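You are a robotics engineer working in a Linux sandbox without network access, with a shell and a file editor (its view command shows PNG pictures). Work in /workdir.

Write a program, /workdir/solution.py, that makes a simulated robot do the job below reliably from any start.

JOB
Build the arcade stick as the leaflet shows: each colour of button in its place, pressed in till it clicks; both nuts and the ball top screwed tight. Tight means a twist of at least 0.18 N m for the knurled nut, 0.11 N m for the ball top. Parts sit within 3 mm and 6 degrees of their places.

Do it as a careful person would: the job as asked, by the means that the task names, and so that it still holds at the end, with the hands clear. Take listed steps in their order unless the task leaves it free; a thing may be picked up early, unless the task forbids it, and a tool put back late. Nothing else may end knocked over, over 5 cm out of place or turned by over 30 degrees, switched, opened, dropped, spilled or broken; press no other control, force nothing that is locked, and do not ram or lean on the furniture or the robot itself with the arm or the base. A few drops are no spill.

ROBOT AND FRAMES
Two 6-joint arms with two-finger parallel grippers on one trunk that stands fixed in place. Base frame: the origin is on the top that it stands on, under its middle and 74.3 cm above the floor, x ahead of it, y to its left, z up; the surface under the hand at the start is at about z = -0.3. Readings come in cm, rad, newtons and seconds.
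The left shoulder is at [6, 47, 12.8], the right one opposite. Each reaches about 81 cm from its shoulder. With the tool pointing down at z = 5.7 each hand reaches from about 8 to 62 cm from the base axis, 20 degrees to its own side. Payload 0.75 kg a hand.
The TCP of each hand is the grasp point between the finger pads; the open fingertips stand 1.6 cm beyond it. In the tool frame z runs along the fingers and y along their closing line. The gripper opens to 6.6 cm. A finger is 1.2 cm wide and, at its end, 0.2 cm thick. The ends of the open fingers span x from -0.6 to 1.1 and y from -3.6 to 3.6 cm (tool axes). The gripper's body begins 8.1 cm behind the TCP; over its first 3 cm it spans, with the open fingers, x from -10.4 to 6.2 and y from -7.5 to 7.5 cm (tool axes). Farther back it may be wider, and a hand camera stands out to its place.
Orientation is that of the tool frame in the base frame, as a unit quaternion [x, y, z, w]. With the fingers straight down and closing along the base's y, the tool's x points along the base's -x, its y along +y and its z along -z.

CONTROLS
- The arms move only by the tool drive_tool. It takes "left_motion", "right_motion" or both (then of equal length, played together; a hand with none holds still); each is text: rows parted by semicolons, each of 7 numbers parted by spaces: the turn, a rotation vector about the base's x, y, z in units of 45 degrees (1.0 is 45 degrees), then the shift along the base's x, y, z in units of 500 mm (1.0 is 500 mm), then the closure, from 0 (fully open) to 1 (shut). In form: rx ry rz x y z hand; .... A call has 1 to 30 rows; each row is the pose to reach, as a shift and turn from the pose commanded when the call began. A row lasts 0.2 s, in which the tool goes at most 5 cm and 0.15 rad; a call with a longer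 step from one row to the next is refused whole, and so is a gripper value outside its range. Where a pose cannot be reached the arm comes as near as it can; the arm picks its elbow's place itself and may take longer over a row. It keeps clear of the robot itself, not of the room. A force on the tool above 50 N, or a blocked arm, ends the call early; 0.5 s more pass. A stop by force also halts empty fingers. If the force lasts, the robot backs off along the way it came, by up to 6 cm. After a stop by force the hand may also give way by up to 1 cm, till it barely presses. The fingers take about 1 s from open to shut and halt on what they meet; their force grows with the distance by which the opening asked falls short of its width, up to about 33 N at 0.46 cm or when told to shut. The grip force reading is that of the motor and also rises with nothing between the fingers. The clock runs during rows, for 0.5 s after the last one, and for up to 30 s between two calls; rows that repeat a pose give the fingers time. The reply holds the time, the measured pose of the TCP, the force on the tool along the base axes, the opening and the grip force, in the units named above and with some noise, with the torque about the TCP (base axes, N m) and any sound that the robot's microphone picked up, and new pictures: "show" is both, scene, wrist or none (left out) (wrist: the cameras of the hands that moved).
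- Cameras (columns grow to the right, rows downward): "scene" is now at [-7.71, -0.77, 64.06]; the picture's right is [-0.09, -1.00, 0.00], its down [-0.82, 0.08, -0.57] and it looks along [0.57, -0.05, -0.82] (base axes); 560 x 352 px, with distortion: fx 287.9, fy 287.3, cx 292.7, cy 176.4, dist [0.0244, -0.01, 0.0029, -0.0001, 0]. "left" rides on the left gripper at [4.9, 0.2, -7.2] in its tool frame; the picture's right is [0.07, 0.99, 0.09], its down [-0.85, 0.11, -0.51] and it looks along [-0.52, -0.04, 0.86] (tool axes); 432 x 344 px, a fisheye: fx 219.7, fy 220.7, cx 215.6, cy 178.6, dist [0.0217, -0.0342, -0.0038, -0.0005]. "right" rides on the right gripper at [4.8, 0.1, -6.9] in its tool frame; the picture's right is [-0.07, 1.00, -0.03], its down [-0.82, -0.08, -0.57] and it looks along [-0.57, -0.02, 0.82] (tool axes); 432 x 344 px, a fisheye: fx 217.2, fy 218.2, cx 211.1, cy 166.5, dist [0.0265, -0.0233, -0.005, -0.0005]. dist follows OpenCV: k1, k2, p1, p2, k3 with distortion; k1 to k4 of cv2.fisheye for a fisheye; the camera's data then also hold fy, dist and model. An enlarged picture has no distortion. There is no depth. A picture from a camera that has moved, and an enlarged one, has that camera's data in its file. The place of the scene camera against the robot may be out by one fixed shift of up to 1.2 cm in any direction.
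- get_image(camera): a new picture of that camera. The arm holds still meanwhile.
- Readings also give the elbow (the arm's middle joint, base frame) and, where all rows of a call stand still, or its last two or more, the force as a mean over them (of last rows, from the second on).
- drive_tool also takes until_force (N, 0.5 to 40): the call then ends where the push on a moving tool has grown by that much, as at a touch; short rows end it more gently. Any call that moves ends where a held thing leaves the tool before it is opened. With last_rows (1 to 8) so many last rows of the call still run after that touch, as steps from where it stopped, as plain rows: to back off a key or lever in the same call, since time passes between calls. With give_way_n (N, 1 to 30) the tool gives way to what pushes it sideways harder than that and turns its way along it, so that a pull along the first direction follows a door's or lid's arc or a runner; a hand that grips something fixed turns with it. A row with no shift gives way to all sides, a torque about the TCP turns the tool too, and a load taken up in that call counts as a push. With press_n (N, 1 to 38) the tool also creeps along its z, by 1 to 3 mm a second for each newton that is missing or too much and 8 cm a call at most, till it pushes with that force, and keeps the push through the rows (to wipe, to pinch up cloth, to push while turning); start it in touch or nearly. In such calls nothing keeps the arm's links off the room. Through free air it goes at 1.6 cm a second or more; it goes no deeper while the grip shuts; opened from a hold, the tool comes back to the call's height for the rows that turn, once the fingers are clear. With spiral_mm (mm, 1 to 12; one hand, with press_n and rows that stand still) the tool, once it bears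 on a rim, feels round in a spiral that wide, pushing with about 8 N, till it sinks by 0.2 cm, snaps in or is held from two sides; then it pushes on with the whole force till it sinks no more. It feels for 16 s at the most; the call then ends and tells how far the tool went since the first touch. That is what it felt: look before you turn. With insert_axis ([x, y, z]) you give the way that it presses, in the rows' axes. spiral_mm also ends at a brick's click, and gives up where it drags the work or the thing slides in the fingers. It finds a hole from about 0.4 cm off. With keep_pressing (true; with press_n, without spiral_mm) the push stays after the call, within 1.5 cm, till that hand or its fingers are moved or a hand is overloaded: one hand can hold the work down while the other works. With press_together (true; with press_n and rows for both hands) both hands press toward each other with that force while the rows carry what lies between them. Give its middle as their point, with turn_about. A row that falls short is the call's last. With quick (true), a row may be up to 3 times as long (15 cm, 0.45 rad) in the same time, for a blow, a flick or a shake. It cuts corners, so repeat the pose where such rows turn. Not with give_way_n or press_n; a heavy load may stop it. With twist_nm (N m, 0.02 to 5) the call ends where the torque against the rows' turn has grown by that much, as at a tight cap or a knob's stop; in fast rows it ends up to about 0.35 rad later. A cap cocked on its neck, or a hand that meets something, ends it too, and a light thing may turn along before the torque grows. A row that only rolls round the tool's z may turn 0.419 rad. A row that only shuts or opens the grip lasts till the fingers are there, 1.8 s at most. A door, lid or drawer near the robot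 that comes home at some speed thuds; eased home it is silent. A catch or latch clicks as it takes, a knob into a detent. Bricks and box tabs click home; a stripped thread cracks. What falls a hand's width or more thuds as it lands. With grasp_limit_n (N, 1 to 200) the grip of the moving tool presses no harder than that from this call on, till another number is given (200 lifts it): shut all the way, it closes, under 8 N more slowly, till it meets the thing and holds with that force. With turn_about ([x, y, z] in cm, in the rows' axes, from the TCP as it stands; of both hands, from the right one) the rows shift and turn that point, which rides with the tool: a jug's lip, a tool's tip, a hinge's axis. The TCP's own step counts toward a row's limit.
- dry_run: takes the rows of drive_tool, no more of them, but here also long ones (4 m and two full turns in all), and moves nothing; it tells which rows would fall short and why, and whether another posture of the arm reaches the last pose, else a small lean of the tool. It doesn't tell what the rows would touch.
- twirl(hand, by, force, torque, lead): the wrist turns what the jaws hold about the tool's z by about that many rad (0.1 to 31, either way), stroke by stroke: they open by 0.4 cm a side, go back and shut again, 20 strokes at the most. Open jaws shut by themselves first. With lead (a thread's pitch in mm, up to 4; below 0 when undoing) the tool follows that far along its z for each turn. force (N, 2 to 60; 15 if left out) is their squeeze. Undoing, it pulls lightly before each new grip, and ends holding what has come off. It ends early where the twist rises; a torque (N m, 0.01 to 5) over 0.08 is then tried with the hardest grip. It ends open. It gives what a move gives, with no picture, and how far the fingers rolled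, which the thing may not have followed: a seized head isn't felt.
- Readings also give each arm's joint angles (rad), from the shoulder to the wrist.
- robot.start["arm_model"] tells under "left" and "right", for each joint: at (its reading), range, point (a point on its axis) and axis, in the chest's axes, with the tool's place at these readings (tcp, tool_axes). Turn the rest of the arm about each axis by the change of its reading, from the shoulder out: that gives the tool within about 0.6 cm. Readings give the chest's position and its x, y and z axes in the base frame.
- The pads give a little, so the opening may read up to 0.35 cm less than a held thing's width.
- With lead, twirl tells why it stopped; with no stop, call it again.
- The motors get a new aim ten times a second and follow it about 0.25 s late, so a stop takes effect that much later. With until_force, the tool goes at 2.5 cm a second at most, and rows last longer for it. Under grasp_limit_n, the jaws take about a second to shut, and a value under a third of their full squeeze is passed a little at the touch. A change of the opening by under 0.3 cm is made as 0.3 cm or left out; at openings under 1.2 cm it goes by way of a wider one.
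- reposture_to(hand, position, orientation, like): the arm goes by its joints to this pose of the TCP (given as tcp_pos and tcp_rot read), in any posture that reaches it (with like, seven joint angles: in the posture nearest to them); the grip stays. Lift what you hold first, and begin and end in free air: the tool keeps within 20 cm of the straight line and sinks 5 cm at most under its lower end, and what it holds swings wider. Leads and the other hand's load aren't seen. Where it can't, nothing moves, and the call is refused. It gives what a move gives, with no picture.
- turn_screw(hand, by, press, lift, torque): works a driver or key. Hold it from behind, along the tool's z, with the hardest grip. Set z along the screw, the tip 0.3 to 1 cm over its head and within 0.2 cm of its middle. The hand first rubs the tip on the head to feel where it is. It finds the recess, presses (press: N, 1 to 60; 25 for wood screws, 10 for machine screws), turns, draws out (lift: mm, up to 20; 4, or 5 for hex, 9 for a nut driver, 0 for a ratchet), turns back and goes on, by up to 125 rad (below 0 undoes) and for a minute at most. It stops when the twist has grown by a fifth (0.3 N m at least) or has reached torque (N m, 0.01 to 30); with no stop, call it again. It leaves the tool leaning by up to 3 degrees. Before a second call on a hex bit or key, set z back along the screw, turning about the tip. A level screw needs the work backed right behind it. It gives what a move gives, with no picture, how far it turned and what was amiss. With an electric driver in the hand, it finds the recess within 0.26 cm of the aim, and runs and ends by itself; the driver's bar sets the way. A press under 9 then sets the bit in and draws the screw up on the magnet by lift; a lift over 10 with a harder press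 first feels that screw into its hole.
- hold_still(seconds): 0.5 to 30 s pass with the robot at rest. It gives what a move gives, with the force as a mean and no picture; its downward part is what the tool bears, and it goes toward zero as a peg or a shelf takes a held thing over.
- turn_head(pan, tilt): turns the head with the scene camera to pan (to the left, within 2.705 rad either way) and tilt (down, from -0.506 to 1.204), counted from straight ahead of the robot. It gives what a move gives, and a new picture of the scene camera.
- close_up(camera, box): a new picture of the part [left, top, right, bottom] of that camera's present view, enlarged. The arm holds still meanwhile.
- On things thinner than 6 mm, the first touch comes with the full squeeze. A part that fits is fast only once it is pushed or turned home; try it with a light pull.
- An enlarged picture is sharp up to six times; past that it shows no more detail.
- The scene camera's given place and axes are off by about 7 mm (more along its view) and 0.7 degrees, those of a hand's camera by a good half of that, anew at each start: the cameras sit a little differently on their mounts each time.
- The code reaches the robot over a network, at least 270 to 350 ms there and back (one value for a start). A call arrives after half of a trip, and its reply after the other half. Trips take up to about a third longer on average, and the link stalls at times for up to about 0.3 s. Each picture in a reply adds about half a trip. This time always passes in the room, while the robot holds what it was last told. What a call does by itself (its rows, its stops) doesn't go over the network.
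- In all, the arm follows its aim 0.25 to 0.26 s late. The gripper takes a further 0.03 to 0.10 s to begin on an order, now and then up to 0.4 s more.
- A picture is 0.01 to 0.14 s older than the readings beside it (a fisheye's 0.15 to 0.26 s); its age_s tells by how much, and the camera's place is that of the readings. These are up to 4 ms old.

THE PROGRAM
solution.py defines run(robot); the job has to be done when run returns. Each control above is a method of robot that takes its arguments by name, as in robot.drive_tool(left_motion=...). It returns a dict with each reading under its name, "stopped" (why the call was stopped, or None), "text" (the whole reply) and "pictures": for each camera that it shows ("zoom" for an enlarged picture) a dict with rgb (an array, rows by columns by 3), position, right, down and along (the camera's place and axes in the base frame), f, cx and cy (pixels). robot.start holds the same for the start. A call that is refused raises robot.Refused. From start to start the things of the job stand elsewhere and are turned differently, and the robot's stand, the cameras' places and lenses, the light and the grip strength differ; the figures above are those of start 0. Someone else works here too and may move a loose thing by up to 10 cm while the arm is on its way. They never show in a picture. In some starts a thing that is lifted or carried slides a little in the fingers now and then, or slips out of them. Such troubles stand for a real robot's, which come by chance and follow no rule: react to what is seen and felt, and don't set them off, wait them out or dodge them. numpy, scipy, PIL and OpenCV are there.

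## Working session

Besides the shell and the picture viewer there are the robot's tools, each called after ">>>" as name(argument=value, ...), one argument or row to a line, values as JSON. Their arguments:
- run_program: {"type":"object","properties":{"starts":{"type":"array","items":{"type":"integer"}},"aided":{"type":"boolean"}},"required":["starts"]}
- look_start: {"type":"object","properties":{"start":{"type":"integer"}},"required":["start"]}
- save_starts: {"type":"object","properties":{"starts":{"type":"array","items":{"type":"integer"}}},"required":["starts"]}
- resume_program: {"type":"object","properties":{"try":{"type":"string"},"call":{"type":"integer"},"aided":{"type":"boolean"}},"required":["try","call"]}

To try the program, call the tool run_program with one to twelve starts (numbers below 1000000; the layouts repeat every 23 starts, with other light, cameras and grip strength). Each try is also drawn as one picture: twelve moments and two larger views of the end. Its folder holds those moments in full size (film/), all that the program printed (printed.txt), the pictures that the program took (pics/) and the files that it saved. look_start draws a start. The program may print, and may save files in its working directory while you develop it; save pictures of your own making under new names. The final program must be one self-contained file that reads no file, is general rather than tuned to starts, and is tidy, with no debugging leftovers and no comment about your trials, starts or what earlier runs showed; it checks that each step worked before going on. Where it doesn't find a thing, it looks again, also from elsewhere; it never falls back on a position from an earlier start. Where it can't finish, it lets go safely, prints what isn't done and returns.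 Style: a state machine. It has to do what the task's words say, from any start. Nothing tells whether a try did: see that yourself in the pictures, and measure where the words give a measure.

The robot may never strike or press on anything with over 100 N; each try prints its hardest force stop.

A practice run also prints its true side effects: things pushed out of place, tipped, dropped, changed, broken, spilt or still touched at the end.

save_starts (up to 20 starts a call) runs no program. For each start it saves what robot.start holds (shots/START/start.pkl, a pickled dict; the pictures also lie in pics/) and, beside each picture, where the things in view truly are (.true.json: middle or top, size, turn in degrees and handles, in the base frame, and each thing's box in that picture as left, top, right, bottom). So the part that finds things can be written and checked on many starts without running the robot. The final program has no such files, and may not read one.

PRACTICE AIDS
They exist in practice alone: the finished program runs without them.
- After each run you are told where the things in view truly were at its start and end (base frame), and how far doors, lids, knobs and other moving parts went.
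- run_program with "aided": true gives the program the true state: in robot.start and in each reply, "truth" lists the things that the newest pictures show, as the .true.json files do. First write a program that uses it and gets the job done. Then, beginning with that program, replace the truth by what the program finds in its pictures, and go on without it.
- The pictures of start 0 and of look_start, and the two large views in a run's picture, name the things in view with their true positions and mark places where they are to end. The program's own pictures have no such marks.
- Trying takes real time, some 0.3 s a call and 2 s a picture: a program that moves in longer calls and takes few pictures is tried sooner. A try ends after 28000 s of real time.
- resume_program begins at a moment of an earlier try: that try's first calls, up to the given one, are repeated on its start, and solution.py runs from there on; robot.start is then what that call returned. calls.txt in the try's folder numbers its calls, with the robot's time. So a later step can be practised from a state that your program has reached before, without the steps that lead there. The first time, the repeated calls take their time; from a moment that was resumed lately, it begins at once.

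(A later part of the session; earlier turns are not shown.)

```bash
cd /workdir; cat src/70_job.py src/64_screwing.py
```

```text
# --------------------------------------------------------------------------
# The state machine
# --------------------------------------------------------------------------

# Where a hand looks at the case from: back from it, aside, height and roll.
CALIBRATION_VIEWS = ((20, 0, 24, 0), (6, -9, 21, 1.5), (9, 0, 14, 0), (6, 9, 21, -1.5), (14, 0, 31, 0), (27, 0, 16, 0))
TILES = [np.array([x, y, 0.0]) for y in (-48, -24, 0, 24, 48) for x in (8, 32, 56)]
PANEL_LEVEL = 4.8
MOST_SETBACKS, MOST_PRESSES = 20, 5
# How far over its home a part may seem to stand when it has been let go.
MOST_PROUD = {SMALL_BUTTON: 1.2, LARGE_BUTTON: 1.2, NUT: 1.5, BALL: 1.5}
# A button that is cocked in its hole does not look like itself; its foot is about this high over the panel.
COCKED_HEIGHT = -0.6


class State(enum.Enum):
    FIND_CASE = "find_case"
    READ_LEAFLET = "read_leaflet"
    CALIBRATE = "calibrate"
    SURVEY = "survey"
    CHOOSE = "choose"
    SEARCH = "search"
    GRASP = "grasp"
    SET_DOWN = "set_down"
    INSERT = "insert"
    SCREW = "screw"
    CHECK = "check"
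    PRESS = "press"
    RESEAT = "reseat"
    FIND_CASE_AGAIN = "find_case_again"
    RECOVER = "recover"
    FINISH = "finish"


class Job:
    """Each state has the method that its value names, which returns the next state."""

    def __init__(self, robot):
        self.link = Link(robot)
        self.arms = [Arm(self.link, side) for side in ("left", "right")]
        self.head = Head(self.link)
        self.bench = self.first_sight = self.leaflet = self.handling = self.failed = None
        self.steps = self.last_seen = None
        self.setbacks = self.searches = self.doubts = self.presses = self.clicks = 0
        self.undone = []

    def run(self):
        state = State.FIND_CASE
        while state is not None:
            try:
                state = getattr(self, state.value)()
            except Setback as setback:
                print(f"{state.name}: {setback}")
                self.setbacks += 1
                if state is not State.RECOVER:
                    self.failed = state, setback
                state = State.RECOVER
            if state and self.setbacks > MOST_SETBACKS:
                state = State.FINISH

    def nearest_arm(self, point):
        return min(self.arms, key=lambda arm: length(point - arm.foot))

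    def park_all(self, but=None):
        for arm in self.arms:
            if arm is not but:
                park(arm, self.bench.obstacles() if self.bench else [])

    def spot_case(self, level):
        """A picture of the head's camera, the case's fit in it, and the size that goes with this level of its panel."""
        self.park_all()
        guess, scale = guess_case(self.head.turn((0.0, 0.4, -0.4)[self.setbacks % 3], 1.03), level)
        view = self.head.look(carry(guess, CASE_BODY.scaled(1.15 * scale).pieces[0].hull()))
        fit = search_case(view, PANEL.scaled(scale), guess, 2.0)
        if fit.support < 0.4:
            raise Setback("the case is not to be seen")
        return view, fit, scale

    def find_case(self):
        view, fit, scale = self.spot_case(PANEL_LEVEL)
        seen = inverse(view.pose) @ fit.frame
        self.first_sight = view, pose(seen[:3, 3] / scale, seen)
        farther = (PANEL_LEVEL - view.eye[2]) / (fit.frame[2, 3] - view.eye[2])
        case = upright(view.eye + (fit.frame[:3, 3] - view.eye) * farther, yaw_of(fit.frame))
        self.bench = Bench(self.arms, case, scale * farther)
        return State.READ_LEAFLET

    def read_leaflet(self):
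        case = [(self.bench.body, self.bench.case)]
        for pan, tilt in ((0.0, 0.8), (0.55, 0.8), (-0.55, 0.8), (0.0, 0.5)):
            whole = self.head.turn(pan, tilt)
            cover_all(whole, case)
            for outline in blue_patches(whole, 60)[:4]:
                view = self.head.zoom(outline, 1.6)
                cover_all(view, case)
                paints, corners = read_drawing(view) or (None, None)
                if paints is None:
                    continue
                sheet, misfit = locate_sheet(view, corners, self.bench.table)
                if misfit < 5:
                    self.steps, self.leaflet = steps_for(paints), (view, corners)
                    self.bench.fixtures.append(sheet)
                    return State.CALIBRATE
        raise Setback("the leaflet is not to be seen")

    def calibrate(self):
        calibration = Calibration(self.arms, self.bench.case, self.bench.scale)
        obstacles = self.bench.obstacles() + [(TABLE_TOP, pose(8 * Z))]
        for arm in self.arms:
            self.park_all(but=arm)
            calibration.sight_fingers(arm)
            sightings = 0
            for place in CALIBRATION_VIEWS:
                target = carry(calibration.case, 3 * X)
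                tool = viewpoint(arm, target, *place, obstacles)
                if tool is not None:
                    posture = arm.chain.reach(tool)
                    arm.follow(arm.swing(arm.posture, posture) + [posture] * 2)
                    sightings += calibration.sight_case(arm, arm.look(target, 0.6))
                    if calibration.finger_merits[arm] < 0.85:
                        calibration.sight_fingers(arm)
            if sightings < 3 or calibration.finger_merits[arm] < 0.55:
                raise Setback(f"the {arm.side} hand does not see the case and its own fingers")
        if calibration.weed() > 2:
            raise Setback("the case has moved while the hands looked at it")
        view, seen = self.first_sight
        self.head.correct(view, calibration.case @ inverse(pose(seen[:3, 3] * calibration.scale, seen)))
        self.bench = Bench(self.arms, calibration.case, calibration.scale)
        view, corners = self.leaflet
        self.bench.fixtures.append(locate_sheet(self.head.place(view), corners, self.bench.table)[0])
        return State.SURVEY

    def look_over(self, tiles):
        """Looks at squares of the table with the head, and then closely at what is new in them."""
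        bench = self.bench
        self.park_all()
        for tile in tiles:
            view = self.head.look(tile + grid((-16, 19), (-17, 17), (bench.table,), 0)[:, :3])
            for part in bench.find(view, tile + grid((-8, 0, 8), (-8, 0, 8), (0,), 0)[:, :3], 4.5):
                if not bench.knows(part):
                    half = part.shape.radius + 3
                    view = self.head.look(part.middle + grid((-half, half), (-half, half), (-2, 4), 0)[:, :3])
                    bench.note(bench.find(view, [part.spot], 1.5))

    def look_closely(self, spots):
        """Looks with the hands at spots of the table, till the part that is missing turns up."""
        bench = self.bench
        for spot in spots:
            arm = self.nearest_arm(spot)
            tool = viewpoint(arm, spot, min(2, length(spot - arm.foot) - 24), 0, 18, 0, bench.obstacles())
            if tool is None or self.candidates():
                continue
            self.park_all(but=arm)
            arm.open_to(FULL_OPENING)
            travel(arm, tool, bench.obstacles())
            seen = bench.find(arm.look(spot, 0.55), spot + grid((-4, 4), (-4, 4), (0,), 0)[:, :3], 4.5)
            bench.note(seen, outdating=True)

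    def spots_by_promise(self):
        """All spots of the table: first those that the head cannot see, or near where the part was lost."""
        bench, eye = self.bench, self.head.whole.eye
        solid = bench.fixtures + [(bench.body, bench.case)]

        def remoteness(spot):
            hidden = clearance((np.linspace(spot, eye, 40), np.zeros(40)), solid) < 3.0
            return (25.0 if self.last_seen is None else length((spot - self.last_seen)[:2])) + 15.0 * (not hidden)

        spots = grid(np.arange(0.0, 61, 10), np.arange(-50.0, 51, 10), (bench.table,), 0)[:, :3]
        return sorted((spot for spot in spots if clearance((spot[None] + 2.5 * Z, np.zeros(1)), solid) > -2), key=remoteness)

    def survey(self):
        self.look_over(TILES)
        self.setbacks = 0
        return State.CHOOSE

    def candidates(self):
        return [part for part in self.bench.loose if self.steps[0].takes(part)]

    def surplus(self):
        """Parts of which more were seen than the kit has, so that some of them are something else."""
        return [part for part in self.bench.loose if sum(step.takes(part) for step in self.steps)
                < sum((other.kind, other.paint) == (part.kind, part.paint) for other in self.bench.loose)]

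    def choose(self):
        if not self.steps:
            return State.FINISH
        bench, step, parts = self.bench, self.steps[0], self.candidates()
        if not parts:
            return State.SEARCH
        parts = sorted(parts, key=lambda part: -part.merit)[:sum(other.takes(parts[0]) for other in self.steps)]
        plan = cheapest(plan_fitting(bench, self.arms, part, step) for part in parts)
        if plan is None or plan.cost > 4 * RELAY_COST:
            plan = cheapest([plan, *(plan_relay(bench, self.arms, part, step) for part in parts)])
        if plan is None:
            self.lose(parts[0], parts[0].spot)
            raise Setback(f"no hand can bring the {step} to its place")
        self.handling = Handling(bench, plan)
        return State.GRASP

    def lose(self, part, near):
        """Gives up what was known about a part's place."""
        self.bench.forget(part)
        self.last_seen, self.searches = near * [1, 1, 0], 0

    def search(self):
        """Looks for the part that is missing, each time in another way."""
        self.searches += 1
        if self.searches == 1:
            self.look_over([] if self.last_seen is None else [self.last_seen])
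        elif self.searches == 2:
            self.look_closely([part.spot for part in self.surplus()] + self.spots_by_promise()[:8])
        elif self.searches == 3:
            self.look_over(TILES)
        elif self.searches == 4:
            self.look_closely(self.spots_by_promise()[8:])
        else:
            print(f"The {self.steps[0]} is not to be found.")
            return State.FINISH
        return State.CHOOSE

    def grasp(self):
        handling = self.handling
        self.park_all(but=handling.arm)
        self.last_seen, self.searches = handling.part.spot * [1, 1, 0], 0
        if not handling.approach():
            raise Setback(f"the {self.steps[0]} is not where it was")
        handling.take(self.bench.table)
        return State.INSERT if handling.step else State.SET_DOWN

    def set_down(self):
        self.handling.set_down()
        return State.CHOOSE

    def insert(self):
        self.handling.insert()
        self.bench.fitted.append(self.steps[0])
        self.handling.leave_seat()
        return State.SCREW if self.steps[0].kind in TWISTS else State.CHECK

    def check(self):
        """Makes sure that the part stands in its seat."""
        handling, step = self.handling, self.steps[0]
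        if step.kind in BUTTONS and self.link.clicks > self.clicks:
            return self.step_done()
        frame = handling.sight_seated()
        proud = math.inf if frame is None else step_between(self.bench.seat(step), frame)[2]
        stubborn = self.presses > 1 or step.turned >= MOST_TURN
        if proud > (0.6 if stubborn else MOST_PROUD.get(step.kind, 0.4)):
            return self.doubt(frame)
        if step.kind in BUTTONS:
            return State.PRESS
        return State.SCREW if step.kind in TWISTS else self.step_done()

    def doubt(self, frame):
        """Looks from other sides at a part that does not seem to be in its seat, before that is believed."""
        handling, step = self.handling, self.steps[0]
        self.doubts += 1
        if self.doubts % 3:
            handling.look_from(1.2 * (-1) ** self.doubts)
            return State.CHECK
        if frame is None and step.kind in BUTTONS and self.doubts == 3:
            frame = handling.seat(COCKED_HEIGHT)
        if frame is not None:
            handling.part.frame = handling.plan.source = frame
            return State.RESEAT
        self.bench.fitted.remove(step)
        self.lose(handling.part, self.bench.seat(step)[:3, 3])
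        raise Setback(f"the {step} is not in its seat")

    def press(self):
        self.presses += 1
        self.handling.press()
        if self.link.clicks > self.clicks:
            return self.step_done()
        if self.presses < MOST_PRESSES:
            raise Setback(f"the {self.steps[0]} did not click")
        self.undone.append(f"{self.steps[0]} (in its place, but it did not click)")
        return self.step_done()

    def screw(self):
        step = self.steps[0]
        arm = self.handling.arm = self.nearest_arm(self.bench.seat(step)[:3, 3])
        self.park_all(but=arm)
        twist = Screwing(self.bench, arm, step).run()
        if twist < TWISTS[step.kind] + TWIST_MARGIN / 2:
            self.undone.append(f"{step} (screwed down, but the fingers slip on it before it is surely tight)")
        return self.step_done()

    def reseat(self):
        """Takes up again a part that has stuck on its way in."""
        self.setbacks += 1
        self.steps[0].turned = 0.0
        self.bench.fitted.remove(self.steps[0])
        self.bench.loose.append(self.handling.part)
        self.handling.hover()
        self.handling.take(self.bench.case[2, 3] + lowest_floor(self.steps[0]) * self.bench.scale)
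        return State.INSERT

    def step_done(self):
        self.steps.pop(0)
        self.setbacks = self.searches = self.doubts = self.presses = 0
        self.clicks, self.last_seen = self.link.clicks, None
        return State.CHOOSE

    def recover(self):
        """Gets the hand clear after a setback, and decides where to take the work up again."""
        handling, (state, setback) = self.handling, self.failed
        if state in (State.FIND_CASE, State.READ_LEAFLET, State.CALIBRATE):
            return State.FIND_CASE
        if state in (State.SURVEY, State.CHOOSE, State.SEARCH, State.FIND_CASE_AGAIN):
            return state
        arm = handling.arm
        if handling.holding:
            handling.withdraw()
        else:
            if handling.grip is not None and handling.over_seat:
                self.bench.fitted.append(self.steps[0])
            elif handling.grip is not None:
                self.lose(handling.part, arm.tool[:3, 3])
            if state is State.GRASP:
                arm.bad_stances.append(handling.plan.source @ handling.plan.hold)
            handling.let_go(arm.tool[2, 3] + 3.0)
        return State.FIND_CASE_AGAIN if isinstance(setback, CaseLost) else self.resume()

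    def resume(self):
        handling = self.handling
        if handling.holding:
            if handling.step and handling.tries < len(PROBES) and not isinstance(self.failed[1], Unhandy):
                return State.INSERT
            handling.arm.bad_stances.append(handling.plan.target @ handling.plan.hold)
            return State.SET_DOWN
        if self.steps[0] in self.bench.fitted:
            handling.look_from(0.0)
            return State.CHECK
        return State.CHOOSE if handling.part in self.bench.loose else State.SEARCH

    def find_case_again(self):
        """Finds the case with the head after the hand has lost sight of it."""
        bench = self.bench
        view, fit, _ = self.spot_case(bench.case[2, 3])
        bench.case = upright(view.on_level(view.project(fit.frame[:3, 3]), bench.case[2, 3]), yaw_of(fit.frame))
        return self.resume()

    def finish(self):
        try:
            if self.handling and self.handling.holding:
                self.handling.withdraw()
                self.handling.set_down()
            elif self.handling:
                self.handling.let_go(self.handling.arm.tool[2, 3])
            self.park_all()
        except Setback as setback:
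            print(f"The hands stay where they are: {setback}")
        if self.steps is None:
            print("Not done: the whole build.")
        elif self.undone or self.steps:
            print("Not done:", ", ".join(map(str, self.undone + self.steps)))
        else:
            print("The arcade stick is built.")


def run(robot):
    Job(robot).run()
# --------------------------------------------------------------------------
# Screwing a part down
# --------------------------------------------------------------------------

TWIST_MARGIN = 0.11  # the wrist's friction and noise show in the reading
SEAT_STIFFNESS = 0.8  # N m for each radian that a part is turned on after it has met its seat
LEAST_TURN, MOST_TURN = 22.0, 70.0  # it takes a turn between these to run a part down its thread
# A longer turn under load, or fingers that close by more than this, mean that the pads slip.
MOST_STRAIN, MOST_CLOSING = 0.5, 0.2


class Screwing:
    """Turns a part that stands on its thread down and tight."""

    def __init__(self, bench, arm, step):
        self.bench, self.arm, self.step = bench, arm, step
        self.width = step.kind.width * bench.scale
        self.stroke, self.start, self.lift = plan_turning(bench, arm, step)
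        self.wanted = TWISTS[step.kind] + TWIST_MARGIN
        self.hardest = 0.0

    def run(self):
        """Makes strokes till the part resists, and at once resists a new grip too. Returns the hardest twist."""
        arm = self.arm
        arm.open_to(self.width + 1.6)
        travel(arm, shifted(self.start, Z * self.lift), self.bench.obstacles())
        self.take_aim()
        resists = self.step.turned > LEAST_TURN
        while self.step.turned < MOST_TURN:
            self.take_hold()
            before, testing = self.step.turned, resists
            resists = self.make_stroke(testing)
            arm.grip(self.width + 1.6)
            if resists:
                rise(arm, self.start[2, 3] + self.lift)
                if testing and self.step.turned - before < 2.5 * MOST_STRAIN:
                    break
            arm.roll(-arm.rolled - self.stroke / 2, 0.4)
            if resists:
                self.take_aim()
        if not LEAST_TURN < self.step.turned < MOST_TURN:
            raise Setback(f"the {self.step} does not come down on its seat")
        return self.hardest

    def take_aim(self):
        """Looks where the seat is now, since a hard turn can shift the case."""
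        known = self.bench.seat(self.step)
        self.bench.sight_case(self.arm.look(known[:3, 3], 0.72))
        self.start = shifted(self.start, (self.bench.seat(self.step) - known)[:3, 3])

    def take_hold(self):
        """Grips the part high enough that the fingertips do not rub on what lies under it."""
        arm = self.arm
        for higher in (0.0, 0.0, 0.1, 0.2):
            goal = shifted(self.start, Z * higher)
            if length((arm.tool - goal)[:3, 3] * [1, 1, 0.7]) > 0.13:
                settle(arm, goal, 0.13, 0.18, tries=4)
            arm.grip(0)
            if abs(arm.opening + 0.15 - self.width) < 0.4 and arm.tool[2, 3] > self.start[2, 3] - 0.22:
                return
            arm.grip(self.width + 1.6)
        raise Setback(f"the fingers get no hold on the {self.step}")

    def make_stroke(self, testing):
        """Turns in steps that cannot overshoot the wanted twist by much, and tells whether the part resists."""
        done = strain = twist = 0.0
        gripped = self.arm.opening
        while done < self.stroke or twist >= self.wanted:
            longest = 0.05 if testing and done < 0.2 else min(self.stroke - done, 0.41)
            angle = max(min((self.wanted + 0.08 - twist) / SEAT_STIFFNESS, longest), 0.04)
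            self.arm.roll(angle, 0.21, keep_aim=done > 0)
            done += angle
            self.step.turned += angle
            before, twist = twist, self.arm.twist
            self.hardest = max(self.hardest, twist)
            strain = strain + angle if min(before, twist) > self.wanted - 0.08 else 0.0
            slips = strain > MOST_STRAIN or self.arm.opening < gripped - MOST_CLOSING
            if slips or (twist if testing else min(before, twist)) >= self.wanted:
                return True
        return False
```

```bash
cd /workdir; cat src/62_handling.py src/60_moves.py
```

```text
# --------------------------------------------------------------------------
# Handling one part, from the table to its seat
# --------------------------------------------------------------------------

# How far from its seat a part is tried with one grip, and how the direction turns from try to try.
PROBES, PROBE_TURN = (0.0, 0.0, 0.12, 0.17, 0.22), 2.4
# How far under a ledge a part must seem to be, to be surely past it; a thread stops it sooner.
SURE_DEPTH, DEPTH_TO_THREAD = 0.75, {NUT: 0.35, BALL: 0.17}
PRESS_FORCES = (12.0, 22.0, 29.0, 35.0)


class Handling:
    """Carries out a plan. While the part is held, grip is its pose in the tool's frame."""

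    def __init__(self, bench, plan):
        self.bench, self.plan = bench, plan
        self.arm, self.part, self.step, self.kind = plan.arm, plan.part, plan.step, plan.part.kind
        self.width = self.kind.width * bench.scale
        self.grip = None
        self.amends, self.probe = np.zeros((2, 3))
        self.tries, self.touched = 0, False

    @property
    def holding(self):
        return self.grip is not None and self.arm.closure == 1 and self.arm.opening > 0.4 * self.width

    @property
    def held(self):
        return self.arm.tool @ self.grip

    @property
    def over_seat(self):
        return self.step is not None and length((self.held - self.seat(0))[:2, 3]) < 2.0

    def at_height(self, frame, height):
        """A pose of the part slid along the camera's line of sight, on which a picture tells least."""
        sight = carry(frame, Z * self.part.shape.height / 2) - carry(self.arm.tool, self.arm.mount[:3, 3])
        return shifted(frame, sight / sight[2] * (height - frame[2, 3]))

    def hover(self):
        lift = hover_lift(self.part, self.bench.scale)
        self.arm.open_to(FULL_OPENING)
        travel(self.arm, shifted(self.plan.source @ self.plan.hold, Z * lift), self.bench.obstacles())

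    def approach(self):
        """Hovers over the part and looks at it. Tells whether it still lies as planned."""
        arm, part, plan = self.arm, self.part, self.plan
        self.hover()
        seen = self.bench.sight_part(arm.look(part.middle, 0.65), part, plan.source)
        if seen is None:
            self.bench.forget(part)
            return False
        frame = self.kind.facing_like(seen.frame, plan.source)
        if frame[2, 3] < self.bench.table + 0.9:
            frame = self.at_height(frame, self.bench.table)
        moved = step_between(plan.source, frame)
        part.frame = plan.source = frame
        return length(moved[:2]) < 1.2 and abs(moved[5]) < 0.25

    def take(self, floor):
        """Grips and lifts the part; the fingertips go no lower than the floor."""
        arm, part, plan = self.arm, self.part, self.plan
        goal = plan.source @ plan.hold
        on_floor = lowest_tip(goal) < floor
        goal = shifted(goal, Z * max(floor + 0.1 - lowest_tip(goal), 0))
        clear = carry(plan.source, Z * part.shape.height)[2] + 0.4 - lowest_tip(goal)
        opening = min(self.width + 1.4, FULL_OPENING)
        arm.open_to(opening)
        settle(arm, shifted(goal, Z * clear), min(0.25, (opening - self.width) / 4), 0.3)
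        settle(arm, goal, 0.15, 0.1 if part.shape.height < 1.6 and not on_floor else 0.2, tries=4)
        if on_floor:
            touch_down(arm)
        grip = inverse(arm.tool) @ plan.source
        arm.grip(0)
        if not -0.55 < arm.opening - self.width < 0.4:
            raise Setback(f"the fingers did not close on the {self.kind.name}")
        self.grip = shifted(grip, -Y * grip[1, 3])
        self.bench.loose.remove(part)
        rise(arm, goal[2, 3] + hover_lift(part, self.bench.scale))
        self.sight_held(arm.look(carry(self.held, Z), 0.6), trust=0)

    def sight_held(self, view, trust=0.15):
        """Finds how the part sits in the fingers; trust is the start that the known grip has over a new one."""
        if not self.holding:
            raise Setback(f"the {self.kind.name} has left the fingers")
        shape, twist = self.part.shape, 0.01 if self.kind.period else 1e-4
        kept = refine(view, shape, self.held, (0.01, 0.01, 0.01, 0.002, 0.002, twist / 5), reaches=(2, 2))
        fit = track(view, shape, self.held, (0.2, 0.1, 0.15, 0.015, 0.02, twist), 0.6)
        if fit.support < kept.support + trust * (1 - kept.support) / 0.4:
            fit = kept
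        if fit.support < 0.46:
            fit = self.search_held(view, fit, twist)
        held = self.at_height(fit.frame, self.held[2, 3]) if self.kind is BALL else fit.frame
        self.grip = inverse(self.arm.tool) @ held
        if tilt_of(self.plan.hold @ self.grip) > 0.25:
            raise Unhandy(f"the {self.kind.name} has tipped in the fingers")
        return fit

    def search_held(self, view, fit, twist):
        """A fit where the part may have slid or tipped to, if that is much better than the one given."""
        shape, paints = self.part.shape, paint_map(view)

        def merit(other):
            return other.support * paint_shares(view, paints, shape, other.frame)[self.part.paint]

        fits = [track(view, shape, self.held, (0.8, 0.15, 0.4, 0.015, 0.02, twist), 1.6)]
        if self.kind in BUTTONS and self.touched:
            pivot = pose(Z * 0.7 * shape.height)
            for way in np.arange(8) * math.pi / 4:
                tipped = self.held @ pivot @ pose(rotation=turn(0.5 * turn(Z * way) @ X)) @ inverse(pivot)
                fits.append(track(view, shape, tipped, (0.8, 0.15, 0.4, 0.1, 0.1, twist), 1.6))
        best = max(fits, key=merit)
        return best if merit(best) > merit(fit) + 0.15 else fit

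    def sight(self):
        """Finds the part and the case in one picture, so that the camera's errors cancel out."""
        view = self.arm.look(carry(self.arm.tool, [-0.5, 0, 2.5]), 0.72)
        self.sight_held(view)
        self.bench.sight_case(view, [(self.part.shape, self.held)])

    def carry_to(self, goal):
        hull = carry(self.grip, np.vstack([piece.hull()[::4] for piece in self.part.shape.solids]))
        travel(self.arm, goal, self.bench.obstacles(), np.c_[hull, np.zeros(len(hull))])

    def seat(self, height):
        """The pose that the part is to have when its foot is at a height over the panel."""
        seat = shifted(self.bench.seat(self.step, height), self.amends + self.probe)
        return self.kind.facing_like(seat, self.plan.target)

    def tool_at(self, height):
        return self.seat(height) @ inverse(self.grip)

    def offset(self):
        """What the part lacks to stand over its seat (x, y, yaw), and the height of its foot."""
        held = self.held
        height = (inverse(self.seat(0)) @ held)[2, 3] / self.bench.scale
        seat = self.seat(height)
        yaw = yaw_of(inverse(held) @ seat) if self.kind.period else 0.0
        return np.r_[(seat - held)[:2, 3], yaw], height

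    def insert(self):
        """Brings the part down into its seat as far as the fingers allow."""
        arm, step = self.arm, self.step
        self.probe = PROBES[self.tries] * turn(Z * PROBE_TURN * step.tries) @ X
        self.tries += 1
        step.tries += 1
        self.carry_to(self.tool_at(step.entry + HOVER))
        self.sight()
        if step.entry not in step.ledges:
            settle(arm, self.tool_at(step.entry + 0.4), 0.15, 0.3)
        if not all(self.pass_ledge(ledge) for ledge in step.ledges):
            raise Setback(f"the {self.kind.name} catches on its way in")
        if self.kind in TWISTS:
            self.catch_thread()
        elif self.kind is not GATE:
            arm.move(self.tool_at(lowest_held(step)), 0.6, touching=True)

    def pass_ledge(self, ledge):
        """Takes the part past a height at which it can catch, and tells whether that worked."""
        if self.offset()[1] > ledge + 0.7:
            settle(self.arm, self.tool_at(ledge + 0.4), 0.2, 0.2, tries=3)
            self.sight()
        self.touched = True
        if self.kind in TWISTS:
            self.sound(ledge)
        if self.kind is GATE:
            # The fingers do not fit into the well beside the gate, so it is let go right over it.
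            self.centre_over(ledge, tries=20)
            return True
        self.centre_over(ledge, tries=4)
        return self.feel_past(ledge)

    def centre_over(self, ledge, tries):
        """Brings the part to rest right over its seat, with its foot all but down at a ledge."""
        for attempt in range(tries):
            miss, height = self.offset()
            centred = length(miss * [1, 1, self.part.shape.core]) < 0.04 + 0.002 * attempt
            if height < ledge + (0.12 if centred else -0.12):
                return
            self.arm.sink(self.held[:3, 3], miss, DIP * np.clip((height - ledge - 0.08) / 0.3, 0, 1), touching=False)

    def sound(self, ledge):
        """Touches a ledge with the part's foot, beside its bore, and amends the seat's place by that height."""
        aside = 0.42 * self.arm.tool[:3, 1] - self.probe
        settle(self.arm, shifted(self.tool_at(ledge + 0.4), aside), 0.1, 0.15)
        touch_down(self.arm)
        error = self.amends + (self.held - self.at_height(self.held, self.seat(ledge)[2, 3]))[:3, 3]
        if abs(error[2]) > 0.55:
            raise Setback(f"the {self.kind.name} does not meet its thread")
        self.amends = error
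        self.arm.move(shifted(self.arm.tool, 0.4 * Z), 0.4)
        settle(self.arm, self.tool_at(ledge + 0.4), 0.2, 0.2, tries=3)

    def feel_past(self, ledge):
        """Lets the part sink past a ledge, and sways it while it rests there. Tells whether it got past."""
        stalls = 0
        for _ in range(30):
            miss, height = self.offset()
            if height < ledge - DEPTH_TO_THREAD.get(self.kind, SURE_DEPTH):
                return True
            if stalls == 6:
                break
            sway = 0.05 * min(stalls, 4) if stalls > 1 else 0.0
            self.arm.sink(self.held[:3, 3], miss, DIP * min(1 + 0.3 * stalls, 2), sway)
            stalls = stalls + 1 if self.offset()[1] > height - 0.08 else 0
        return False

    def catch_thread(self):
        """Lets the part sink onto its thread, and turns it so that the thread takes it."""
        touch_down(self.arm)
        lean = max(math.pi - tilt_of(self.arm.tool), 0.06)
        angle = min(HARMLESS_LEAN / lean, 2.85 - self.arm.rolled)
        for _ in range(3):
            if abs(self.arm.twist) < 0.2:
                self.arm.roll(angle / 3, 0.2, keep_aim=True)

    def withdraw(self):
        """Lifts the part clear of its seat. If it does not come, the fingers open."""
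        over_seat = self.tool_at(self.step.entry + HOVER)[2, 3] if self.step else 0.0
        try:
            rise(self.arm, max(self.arm.tool[2, 3] + 1.5, over_seat))
        except Setback:
            self.arm.grip(self.width + 0.8)
            raise

    def let_go(self, height):
        """Opens the fingers, and lifts the TCP to a height."""
        self.grip = None
        self.arm.grip(self.width + 0.8)
        rise(self.arm, height)

    def leave_seat(self):
        self.let_go(self.tool_at(self.step.entry + HOVER)[2, 3])
        self.amends, self.probe = np.zeros((2, 3))

    def set_down(self):
        """Stands the part on the table."""
        self.tries += 1
        hold, planned = inverse(self.grip), self.step is None and self.tries == 1
        goal = (self.plan.target if planned else plan_setting_down(self.bench, self.arm, self.part, hold)) @ hold
        goal = shifted(goal, Z * max(self.bench.table - lowest_tip(goal), 0))
        self.carry_to(shifted(goal, 2 * Z))
        settle(self.arm, shifted(goal, 0.6 * Z), 0.4, 0.3, tries=2)
        touch_down(self.arm)
        held = self.held
        self.part.frame = upright([*held[:2, 3], self.bench.table], yaw_of(held))
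        self.bench.loose.append(self.part)
        self.let_go(goal[2, 3] + hover_lift(self.part, self.bench.scale))

    def press(self):
        """Presses the button with the shut fingers, harder and harder, till it clicks."""
        arm, clicks = self.arm, self.arm.link.clicks
        tool = self.seat(self.step.home) @ self.plan.hold
        tip = np.array([0.22 - 0.5 * np.clip(tool[2, 0] / 0.08, -1, 1), 0.0, FINGERTIP])
        cap = carry(self.seat(self.step.home + 0.2), Z * self.part.shape.height)
        touch = pose(cap - tool[:3, :3] @ tip, tool)
        arm.grip(0)
        if length(step_between(arm.tool, tool)[3:]) > 0.15:
            travel(arm, shifted(touch, 2.0 * Z), self.bench.obstacles())
        settle(arm, shifted(touch, 0.4 * Z), 0.2, 0.2)
        arm.move(shifted(touch, -0.2 * Z), 0.3, touching=True)
        for force in PRESS_FORCES:
            if arm.link.clicks == clicks:
                arm.push(carry(arm.tool, tip), force)
        rise(arm, touch[2, 3] + 2.0)
        arm.grip(FULL_OPENING)

    def look_from(self, roll):
        """Takes the empty hand over the seat, turned by an angle."""
        seat, obstacles = self.bench.seat(self.step, self.step.entry)[:3, 3], self.bench.obstacles()
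        tool = viewpoint(self.arm, seat, 1.0, 0.0, seat[2] + 6.5, roll, obstacles)
        if tool is not None:
            self.arm.open_to(FULL_OPENING)
            travel(self.arm, tool, obstacles)

    def sight_seated(self):
        """The pose in which the part stands at its seat, or None if it is not there."""
        self.arm.grip(FULL_OPENING)
        view = self.arm.look(self.seat(self.step.home)[:3, 3], 0.72)
        self.bench.sight_case(view)
        seat = self.seat(self.step.home)
        # The joystick unit's body looks too much like the rim of the well.
        shape = Shape(*self.part.shape.solids[1:]) if self.kind is STICK else self.part.shape
        spread = (0.08, 0.08, 0.3, 0.02, 0.02, 0.02 if self.kind.period else 1e-4)
        fit = max((refine(view, shape, shifted(seat, Z * height), spread)
                   for height in np.arange(-0.2, self.step.entry - self.step.home + 0.3, 0.2)),
                  key=lambda fit: fit.support)
        return fit.frame if fit.support > 0.45 else None


def lowest_tip(tool):
    return carry(tool, Fingers.BODY[:2])[:, 2].min()
# --------------------------------------------------------------------------
# Moves of a hand
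# --------------------------------------------------------------------------

DIP = 0.006  # how far the shoulder's aim leads when the hand feels its way down


def travel(arm, goal, obstacles, load=()):
    """Takes the hand through free air to a pose; load is the balls that make up what it holds."""
    arm.follow(route(arm, goal, np.vstack([finger_balls(arm.opening), *load]), obstacles))


def park(arm, obstacles):
    """Takes the hand out of the way of the other hand and of the head's camera."""
    goal = pose([30.0, 1.25 * arm.chain.shoulder[1], 27.0], DOWN)
    if length(step_between(arm.tool, goal)[:3]) > 6:
        travel(arm, goal, obstacles)


def rise(arm, height):
    """Lifts the TCP to a height, however deep its last command lay."""
    goal = raised(arm, arm.posture, height, 0)
    for _ in range(7):
        if arm.tool[2, 3] > height - 0.4:
            return
        arm.move(goal, 1.5)
    raise Setback("the hand does not come up")


def settle(arm, goal, aside, height, tries=5):
    """Repeats a move until the tool rests near enough to a pose, and tells whether it does."""
    far_off = False
    for _ in range(tries):
        arm.move(goal, 1.2)
        miss = arm.tool[:3, 3] - goal[:3, 3]
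        was_far_off, far_off = far_off, max(miss[2], length(miss[:2])) > 0.7
        if miss[2] > 2.0 or (far_off and was_far_off):
            raise Setback("something is in the hand's way")
        if length(miss[:2]) < aside and abs(miss[2]) < height:
            return True
    return False


def touch_down(arm):
    """Lowers the hand, which is all but in touch, till it bears lightly on what lies under it."""
    stalls = 0
    for _ in range(7):
        height = arm.tool[2, 3]
        arm.sink(carry(arm.tool, Z * FINGERTIP), np.zeros(3), DIP * (1.3 + 0.8 * stalls))
        stalls = stalls + 1 if arm.tool[2, 3] > height - 0.08 else 0
        if stalls == 2:
            return


def viewpoint(arm, target, back, aside, height, roll, obstacles):
    """A pose from which the hand's camera sees a point, as near as can be to the one described."""
    foot, bearing = arm.foot, arm.bearing(target)
    distance = length((target - foot)[:2]) - back
    for nearer in range(0, 24, 2):
        tool = pose(foot + turn(Z * bearing) @ [distance - nearer, aside, height], turn(Z * (bearing + roll)) @ DOWN)
        lean = turn_vector(turn_between(tool[:3, :3] @ [-0.4, 0, 0.92], target - carry(tool, arm.mount[:3, 3])))
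        tool = pose(tool[:3, 3], turn(lean * 0.55 / max(length(lean), 0.55)) @ tool[:3, :3])
        posture = arm.chain.reach(tool)
        if posture is not None and posture[2] > 0.6 \
                and clearance(arm_balls(arm, posture, finger_balls(FULL_OPENING)), obstacles) > 3:
            return tool
    return None
```

```bash
cd /workdir; cat src/52_planning.py src/26_kit.py src/34_room.py
```

```text
# --------------------------------------------------------------------------
# Planning grips and routes
# --------------------------------------------------------------------------

LEANS = (0.0, 0.08, 0.16, -0.16, 0.26, -0.26, 0.38, -0.38, 0.52)
# A grip is a lean, and how far short of a part's middle the fingers stay. Short grips only serve
# to fetch a part from close by the robot's body.
FITTING_GRIPS = [(lean, 0.0) for lean in LEANS]
FETCHING_GRIPS = FITTING_GRIPS + [(-0.52, 0.0), *itertools.product((-0.38, -0.52, -0.66), (0.35, 0.7))]
LEAN_COST, RELAY_COST = 8.0, 4.0
GRIP_DEPTH = 0.8
# After three quarters of a turn the fingers close across their last line, and so centre the hand both ways.
FULL_STROKE = 1.5 * math.pi
HARMLESS_LEAN = 0.09
LONGEST_REACH = 70.0
HOVER = 1.3
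DESCENT = 3.5  # after so long a way straight down, the joints stick in a way that can be foreseen


@dataclass
class Carry:
    """A plan to take a part from one pose to another; hold is the tool's pose in the part's frame."""

    cost: float
    arm: Arm
    part: Part
    hold: np.ndarray
    source: np.ndarray
    target: np.ndarray
    step: Step = None


def hold_for(kind, scale, lean, skew=0.0, short=0.0):
    """The tool's pose in the frame of a part that it holds, leaning about the fingers' closing line."""
    rotation = turn(-Y * lean) @ DOWN
    height = kind.tips * scale + GRIP_DEPTH * math.cos(lean) + 0.6 * abs(math.sin(lean))
    return upright(Z * height, skew) @ pose(X * short - rotation @ Z * (FINGERTIP - GRIP_DEPTH), rotation)


def stance_cost(arm, tool, lift, fingers, obstacles):
    """How awkward it is to bring the tool down to a pose from some way above it."""
    high = arm.chain.reach(shifted(tool, Z * lift))
    low = None if high is None else arm.chain.reach(tool)
    if low is None:
        return math.inf
    room = min(clearance(arm_balls(arm, posture, fingers), obstacles) for posture in (low, (low + high) / 2))
    spare = leeway(arm, low)
    if room < 0.1 or spare < -GUARD_DOUBT / 2:
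        return math.inf
    failures = sum(length(step_between(tool, bad) * [0.5, 0.5, 0.5, 5, 5, 3]) < 1 for bad in arm.bad_stances)
    unsteadiness = 1 / math.sin(high[2] / 2)
    return (2.0 * max(1.5 - room, 0) ** 2 + 2.0 * max(GUARD_DOUBT + 0.5 - spare, 0) ** 2
            + 1.5 * max(unsteadiness - 2.0, 0) ** 1.5 + 0.15 * low[5] ** 2 + 4.0 * failures)


def best_stance(arm, kind, frame, hold, lift, opening, obstacles):
    """The cost and the pose of the handiest among a part's poses that look the same."""
    fingers = finger_balls(min(opening, FULL_OPENING))
    first = 0.0 if kind.period else arm.bearing(frame[:3, 3]) - yaw_of(frame)
    frames = [nudged(frame, (0, 0, 0, 0, 0, first + yaw)) for yaw in np.arange(0, 6.28, kind.period or math.pi / 8)]
    stances = sorted(((stance_cost(arm, turned @ hold, lift, fingers, obstacles), turned) for turned in frames),
                     key=lambda stance: stance[0])
    for cost, turned in stances[:3]:
        if cost == math.inf:
            break
        tool = turned @ hold
        if leeway(arm, arm.chain.reach(tool)) > GUARD_DOUBT + 1.0 or arm.admits(tool, lift + DESCENT):
            return cost, turned
    return math.inf, None


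def hover_lift(part, scale):
    """How far over its grip on a part the hand stops to look at it."""
    return part.shape.height - part.kind.tips * scale + 2.2


def plan_carry(bench, arm, part, target, step=None, source=None):
    """The best way for one arm to take a part to its seat, or to a pose on the table, or None."""
    kind, best = part.kind, None
    source = part.frame if source is None else source
    if max(length((frame[:3, 3] - arm.chain.shoulder)[:2]) for frame in (source, target)) > LONGEST_REACH:
        return None
    width = kind.width * bench.scale
    drop = 2.0 if step is None else (step.entry + HOVER - lowest_held(step)) * bench.scale + 0.1
    at_source, at_target = bench.obstacles(part), bench.obstacles(part, step)
    for (lean, short), skew in itertools.product(FITTING_GRIPS if step else FETCHING_GRIPS, kind.skews):
        cost = LEAN_COST * (abs(lean) + short) + abs(skew)
        if best and cost > best.cost:
            continue
        hold = hold_for(kind, bench.scale, lean, skew, short)
        put_cost, put = best_stance(arm, kind, target, hold, drop, width + 0.8, at_target)
        if put_cost == math.inf:
            continue
        take_cost, take = best_stance(arm, kind, source, hold, hover_lift(part, bench.scale), width + 1.4, at_source)
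        cost += put_cost + take_cost
        if cost < (best.cost if best else math.inf):
            best = Carry(cost, arm, part, hold, take, put, step)
    return best


def lowest_floor(step):
    """The height over the panel of what lies round a part's seat."""
    return 0.5 if step.home > 0.4 else 0.0


def lowest_held(step):
    """The least height of a part's foot over the panel at which the fingers still have room."""
    return max(step.home, lowest_floor(step) - step.kind.tips + 0.1)


def plan_fitting(bench, arms, part, step, source=None):
    target = bench.seat(step, lowest_held(step))
    return cheapest(plan_carry(bench, arm, part, target, step, source) for arm in arms)


def free_spots(bench, part, near):
    """Poses on the table with room all round for a part, the nearest to a point first."""
    obstacles = [thing for thing in bench.obstacles(part) if thing[0] is not TABLE_TOP]
    spots = grid(np.arange(6.0, 50, 3), np.arange(-36.0, 37, 3), (bench.table,), 0)[:, :3]
    room = np.array([clearance((spot[None] + Z, np.array([part.shape.radius])), obstacles) for spot in spots])
    costs = np.linalg.norm((spots - near)[:, :2], axis=1) - 4 * room
    return [upright(spots[i]) for i in np.argsort(costs) if room[i] > 1.5]


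def plan_relay(bench, arms, part, step):
    """The best way to put a part on a spot from which an arm can take it on to its seat, or None."""
    givers = [arm for arm in arms if plan_carry(bench, arm, part, part.frame)]
    nearby = part.spot + 12 * unit(30 * X - part.spot)
    spots = free_spots(bench, part, nearby)[:9:3] + free_spots(bench, part, 18 * X)[:30:3] if givers else []
    plans = []
    for spot, yaw in itertools.product(spots, np.arange(0, part.kind.period or 0.1, math.pi / 4)):
        target = nudged(spot, (0, 0, 0, 0, 0, yaw))
        onward = plan_fitting(bench, arms, part, step, source=target)
        plan = onward and cheapest(plan_carry(bench, arm, part, target) for arm in givers)
        if plan:
            plan.cost += RELAY_COST + onward.cost
            plans.append(plan)
            if onward.cost < 2.5:
                break
    return cheapest(plans)


def plan_setting_down(bench, arm, part, hold):
    """A pose on the table for a part that is in the hand."""
    for spot in free_spots(bench, part, arm.tool[:3, 3] + 15 * unit(arm.foot - arm.tool[:3, 3]))[::2]:
        put = best_stance(arm, part.kind, spot, hold, 2.0, FULL_OPENING, bench.obstacles())[1]
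        if put is not None and length(spot[:3, 3] - arm.foot) > 22:
            return put
    raise Setback(f"there is no room to put the {part.kind.name} down")


def plan_turning(bench, arm, step):
    """The angle of the strokes in which an arm can screw a part, and the tool's pose where they begin."""
    foot = bench.seat(step, step.home + 0.1)[:3, 3]
    lift = bench.shapes[step.kind].height - step.kind.tips * bench.scale + 1.5
    for lean in np.arange(0, max(LEANS), 0.02):
        tool = upright(foot, arm.bearing(foot)) @ hold_for(step.kind, bench.scale, lean)
        if arm.chain.reach(shifted(tool, Z * lift + 0.3 * unit(foot - arm.foot))) is not None:
            stroke = FULL_STROKE if lean < HARMLESS_LEAN else 2 * math.asin(HARMLESS_LEAN / lean)
            return stroke, nudged(tool, (0, 0, 0, 0, 0, -stroke / 2)), lift
    raise Unhandy(f"no hand can turn the {step}")


def cheapest(plans):
    return min(filter(None, plans), key=lambda plan: plan.cost, default=None)


def raised(arm, posture, height, drawn_in):
    """The tool's pose at a height over a posture, as far out as the arm easily reaches there."""
    tool = arm.chain.forward(posture)
    inward = (arm.chain.shoulder - tool[:3, 3]) * [1, 1, 0]
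    for back in np.arange(min(drawn_in, max(length(inward) - 28, 0)), 30):
        goal = shifted(tool, Z * max(height - tool[2, 3], 0) + unit(inward) * back)
        joints = arm.chain.solve(goal, posture)
        if joints is not None and joints[2] >= min(posture[2], 0.5) - 0.01:
            return goal
    raise Setback("the hand cannot be raised")


def route(arm, goal, load, obstacles):
    """Postures that take the tool up, over all obstacles, and down to a pose."""
    start, end = arm.posture, arm.chain.reach(goal)
    if end is None:
        raise Unhandy("a pose is out of reach")

    def room(postures):
        return min(clearance(arm_balls(arm, posture, load), obstacles) for posture in postures)

    best = (-math.inf, None)
    for height, drawn_in in ((7, 0), (10, 0), (13, 0), (17, 0), (21, 0), (21, 10), (27, 20)):
        up = arm.line(start, raised(arm, start, height, drawn_in))
        over = arm.chain.solve(raised(arm, end, max(height, goal[2, 3] + DESCENT), drawn_in), end)
        across = arm.swing(up[-1], over) + [over]
        down = arm.line(over, goal)
        margin = min(room(across) - 2.2, room(up) - min(room([start]), 1.0) + 0.3,
                     room(down) - min(room([end]), 1.0) + 0.3)
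        best = max(best, (margin, up + across + down), key=lambda option: option[0])
        if margin > 0:
            break
    if best[0] < -1.2:
        raise Setback("there is no free way for the hand")
    return best[1]
# --------------------------------------------------------------------------
# The kit at its nominal size; the case's frame lies in the middle of its panel
# --------------------------------------------------------------------------

UPPER_ROW = [(-1.8, 0.8), (2.8, 2.0), (7.4, 2.0), (12.0, 1.2)]
SMALL_HOLES = [(7.4, 6.9), (12.0, 6.9)]
LARGE_HOLES = UPPER_ROW + [(x, y - 4.7) for x, y in UPPER_ROW]
WELL = (-10.0, -0.8)
STUDS = [(-10.0, 4.4), (-10.0, -6.0)]
CASE_HEIGHT = 5.2
STUD_HEIGHT = 1.8

PANEL = Shape(Prism((16.0, 9.5), 0, 0, corner=0.6, solid=False),
              Prism(2.59, 0, 0, corner=0.02, at=WELL, solid=False),
              Prism((5.0, 1.1), 0, 0, corner=0.02, at=(-0.5, 7.1), solid=False),
              *(Prism(1.57, 0, 0, at=at, solid=False, stripe=True) for at in SMALL_HOLES),
              *(Prism(1.87, 0, 0, at=at, solid=False, stripe=True) for at in LARGE_HOLES))
CASE_BODY = Shape(Prism((16.0, 9.5), -CASE_HEIGHT, 0, corner=0.6))
CASE_OPENINGS = Shape(Prism(2.59, -1, 0, corner=0.02, at=WELL),
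                      *(Prism(1.5, -1, 0, at=at) for at in SMALL_HOLES),
                      *(Prism(1.8, -1, 0, at=at) for at in LARGE_HOLES))


@dataclass(frozen=True, eq=False)
class Kind:
    """A sort of part. Its frame lies in the middle of its foot."""

    name: str
    shape: Shape
    paints: tuple
    width: float  # between the fingers that hold it
    tips: float  # height of their tips over its foot
    period: float = 0.0  # the turn after which it looks the same; 0 if it is round
    skews: tuple = (0.0,)  # turns against the part at which the fingers can take it

    def facing_like(self, frame, model):
        """Of the poses in which a part looks as in this one, the one that is turned most like the model."""
        yaw = yaw_of(inverse(frame) @ model)
        return nudged(frame, (0, 0, 0, 0, 0, yaw - wrap(yaw, self.period) if self.period else yaw))


def button_shape(body):
    return Shape(Prism(body, 0.25, 2.0), Prism(body + 0.28, 2.0, 2.36), Prism(body - 0.11, 2.36, 2.87))


SMALL_BUTTON = Kind("small button", button_shape(1.12), ("orange", "blue"), 2.8, 1.3)
LARGE_BUTTON = Kind("large button", button_shape(1.42), ("red", "yellow", "green", "plain"), 3.4, 1.3)
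STICK = Kind("joystick unit",
             Shape(Prism(2.54, 0, 2.48, corner=0.32), Prism(0.45, 2.48, 7.3), Prism(0.29, 7.3, 8.28)),
             ("plain",), 5.05, 1.3, math.pi / 2)
GATE = Kind("square gate", Shape(Prism(2.5, 0.03, 0.77, corner=0.32), Prism(0.75, 0, 0.78, corner=0.02, solid=False)),
            ("yellow",), 5.0, 0.3, math.pi / 2)
PLATE = Kind("mounting plate",
             Shape(Prism((2.89, 6.68), 0.04, 0.46, corner=0.62), Prism(0.79, 0, 0.47, solid=False),
                   *(Prism(0.37, 0, 0.47, at=(0, y), solid=False) for y in (5.2, -5.2))),
             ("plain",), 5.8, -0.5, math.pi, (math.pi / 2,))
NUT = Kind("knurled nut", Shape(Prism(1.22, 0.45, 1.3), Prism(1.13, 1.4, 1.4), Prism(0.33, 0, 1.41, solid=False)),
           ("plain",), 2.45, 0.3)
WASHER = Kind("dust washer", Shape(Prism(1.89, 0, 0.3), Prism(0.5, 0, 0.3, solid=False)), ("red",), 3.75, -0.5)
SLEEVE = Kind("shaft sleeve", Shape(Prism(0.74, 0, 3.0), Prism(0.49, 0, 3.0, solid=False)), ("black",), 1.48, 1.0)
BALL = Kind("ball top", Shape(Sphere(1.72, 1.55)), ("red",), 3.44, 0.6)
BUTTONS = (SMALL_BUTTON, LARGE_BUTTON)
KINDS = (*BUTTONS, STICK, GATE, PLATE, NUT, WASHER, SLEEVE, BALL)

# The twists that count as tight, in N m.
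TWISTS = {NUT: 0.18, BALL: 0.11}

# Heights over the table at which a part's foot may lie: two parts come on a wooden rest.
LEVELS = {PLATE: (1.6, 0.0), WASHER: (1.4, 0.0)}

WELL_DEPTH = 3.4
SHAFT_TOP, SHAFT_SHOULDER = 8.3 - WELL_DEPTH, 7.3 - WELL_DEPTH


@dataclass(eq=False)
class Step:
    """A part's place in the case. Heights are those of its foot over the panel."""

    kind: Kind
    paint: str
    place: tuple
    entry: float  # from here on the way leads straight down
    ledges: tuple  # here it can catch on the way
    home: float
    tries: int = 0
    turned: float = 0.0  # how far the part has been screwed on

    def takes(self, part):
        return (part.kind, part.paint) == (self.kind, self.paint)

    def __str__(self):
        paint = self.paint.replace("plain", "white") + " " if self.kind in BUTTONS else ""
        return f"{paint}{self.kind.name}"


def steps_for(paints):
    """The leaflet's steps in their order, given the paints of its ten buttons."""
    kinds = [SMALL_BUTTON] * len(SMALL_HOLES) + [LARGE_BUTTON] * len(LARGE_HOLES)
    return [*(Step(*button, 0.0, (0.0,), -2.0) for button in zip(kinds, paints, SMALL_HOLES + LARGE_HOLES)),
            Step(STICK, "plain", WELL, 0.0, (0.0,), -WELL_DEPTH),
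            Step(GATE, "yellow", WELL, SHAFT_TOP, (0.0,), -0.85),
            Step(PLATE, "plain", WELL, SHAFT_TOP, (STUD_HEIGHT,), 0.0),
            *(Step(NUT, "plain", stud, STUD_HEIGHT, (STUD_HEIGHT,), 0.5) for stud in STUDS),
            Step(WASHER, "red", WELL, SHAFT_TOP, (SHAFT_TOP, SHAFT_SHOULDER), 0.5),
            Step(SLEEVE, "black", WELL, SHAFT_TOP, (SHAFT_TOP, SHAFT_SHOULDER), 0.8),
            Step(BALL, "red", WELL, SHAFT_TOP, (SHAFT_TOP,), SHAFT_SHOULDER)]
# --------------------------------------------------------------------------
# Keeping clear of things
# --------------------------------------------------------------------------


def grid(xs, ys, zs, radius):
    return np.array([(*point, radius) for point in itertools.product(xs, ys, zs)], float)


# Balls (x, y, z, radius) in the tool frame: the rail, the body, the bracket and the camera.
HAND = np.vstack([grid((-1.0, 2.0), (-6.2, -3.1, 0, 3.1, 6.2), (-9.4,), 1.6),
                  grid((0.3,), (0,), (-12.5, -16.0, -20.0), 3.8),
                  grid((-8.6,), (-1, 1), (-11.5, -13.5), 2.4),
                  grid((-5.0,), (0,), (-13.5,), 2.4),
                  grid((5.4,), (0,), (-7.8,), 1.4)])
TRUNK = [(Shape(Prism(5.4, -1.0, 3.5)), np.eye(4)),
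         (Shape(Prism((2.2, 1.7), 0.0, 45.0, corner=0.5)), pose(rotation=turn(-0.2 * Y)))]
ARM_BASE = Shape(Prism(10.0, -1.0, 1.0), Prism(7.5, -1.0, 8.5), Prism(6.0, 0.0, 17.0))
# The room about the trunk and about an arm's foot that the robot keeps its hands out of, give or take GUARD_DOUBT.
TRUNK_GUARD = Shape(Prism((4.1, 5.3), -9.0, 5.8, at=(1.0, 0.0)), Prism(2.2, 0.0, 30.0, at=(-1.0, 0.0)))
ARM_GUARD = Shape(Prism((11.6, 10.1), -9.0, 7.7, corner=9.6, at=(-0.4, 0.0)), Prism(5.2, 0.0, 37.0))
GUARD_DOUBT = 1.3


def finger_balls(opening):
    """Points all over the two fingers, as balls without size."""
    tip, root, back = Fingers.BODY.reshape(3, 4, 3)
    layers = np.array([tip + (root - tip) * share for share in (0, 0.15, 0.3, 0.5, 0.75, 1)] + [back])
    points = np.vstack([*layers, (layers[:, 2] + layers[:, 3]) / 2])
    points = np.vstack(Fingers(opening).both(points))
    return np.c_[points, np.zeros(len(points))]


def arm_balls(arm, posture, load):
    """Balls that make up the forearm, the hand, and the load that rides with the tool."""
    tool, joints, _ = arm.chain.chain(posture)
    hand = np.vstack([HAND, load])
    forearm = np.linspace(joints[2], joints[4], 7)[:-1]
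    return np.vstack([carry(tool, hand[:, :3]), forearm]), np.r_[hand[:, 3], np.full(6, 3.2)]


def leeway(arm, posture):
    """About how far the hand stays from the room that the robot guards."""
    hand = np.vstack([HAND, np.c_[np.vstack(Fingers(FULL_OPENING).both(Fingers.BODY)), np.zeros(24)]])
    balls = carry(arm.chain.forward(posture - arm.offsets), hand[:, :3]), hand[:, 3]
    return clearance(balls, [(TRUNK_GUARD, pose()), (ARM_GUARD, pose(arm.foot))])


def clearance(balls, obstacles):
    """The least gap between balls and obstacles, which are pairs of a shape and its pose."""
    points, radii = balls
    least = 5.0
    for shape, frame in obstacles:
        local = carry(inverse(frame), points)
        near = (np.linalg.norm(local[:, :2], axis=1) - radii < shape.radius + least) \
            & (local[:, 2] - radii < shape.height + least)
        if near.any():
            least = min(least, float((shape.distance(local[near]) - radii[near]).min()))
    return least
```

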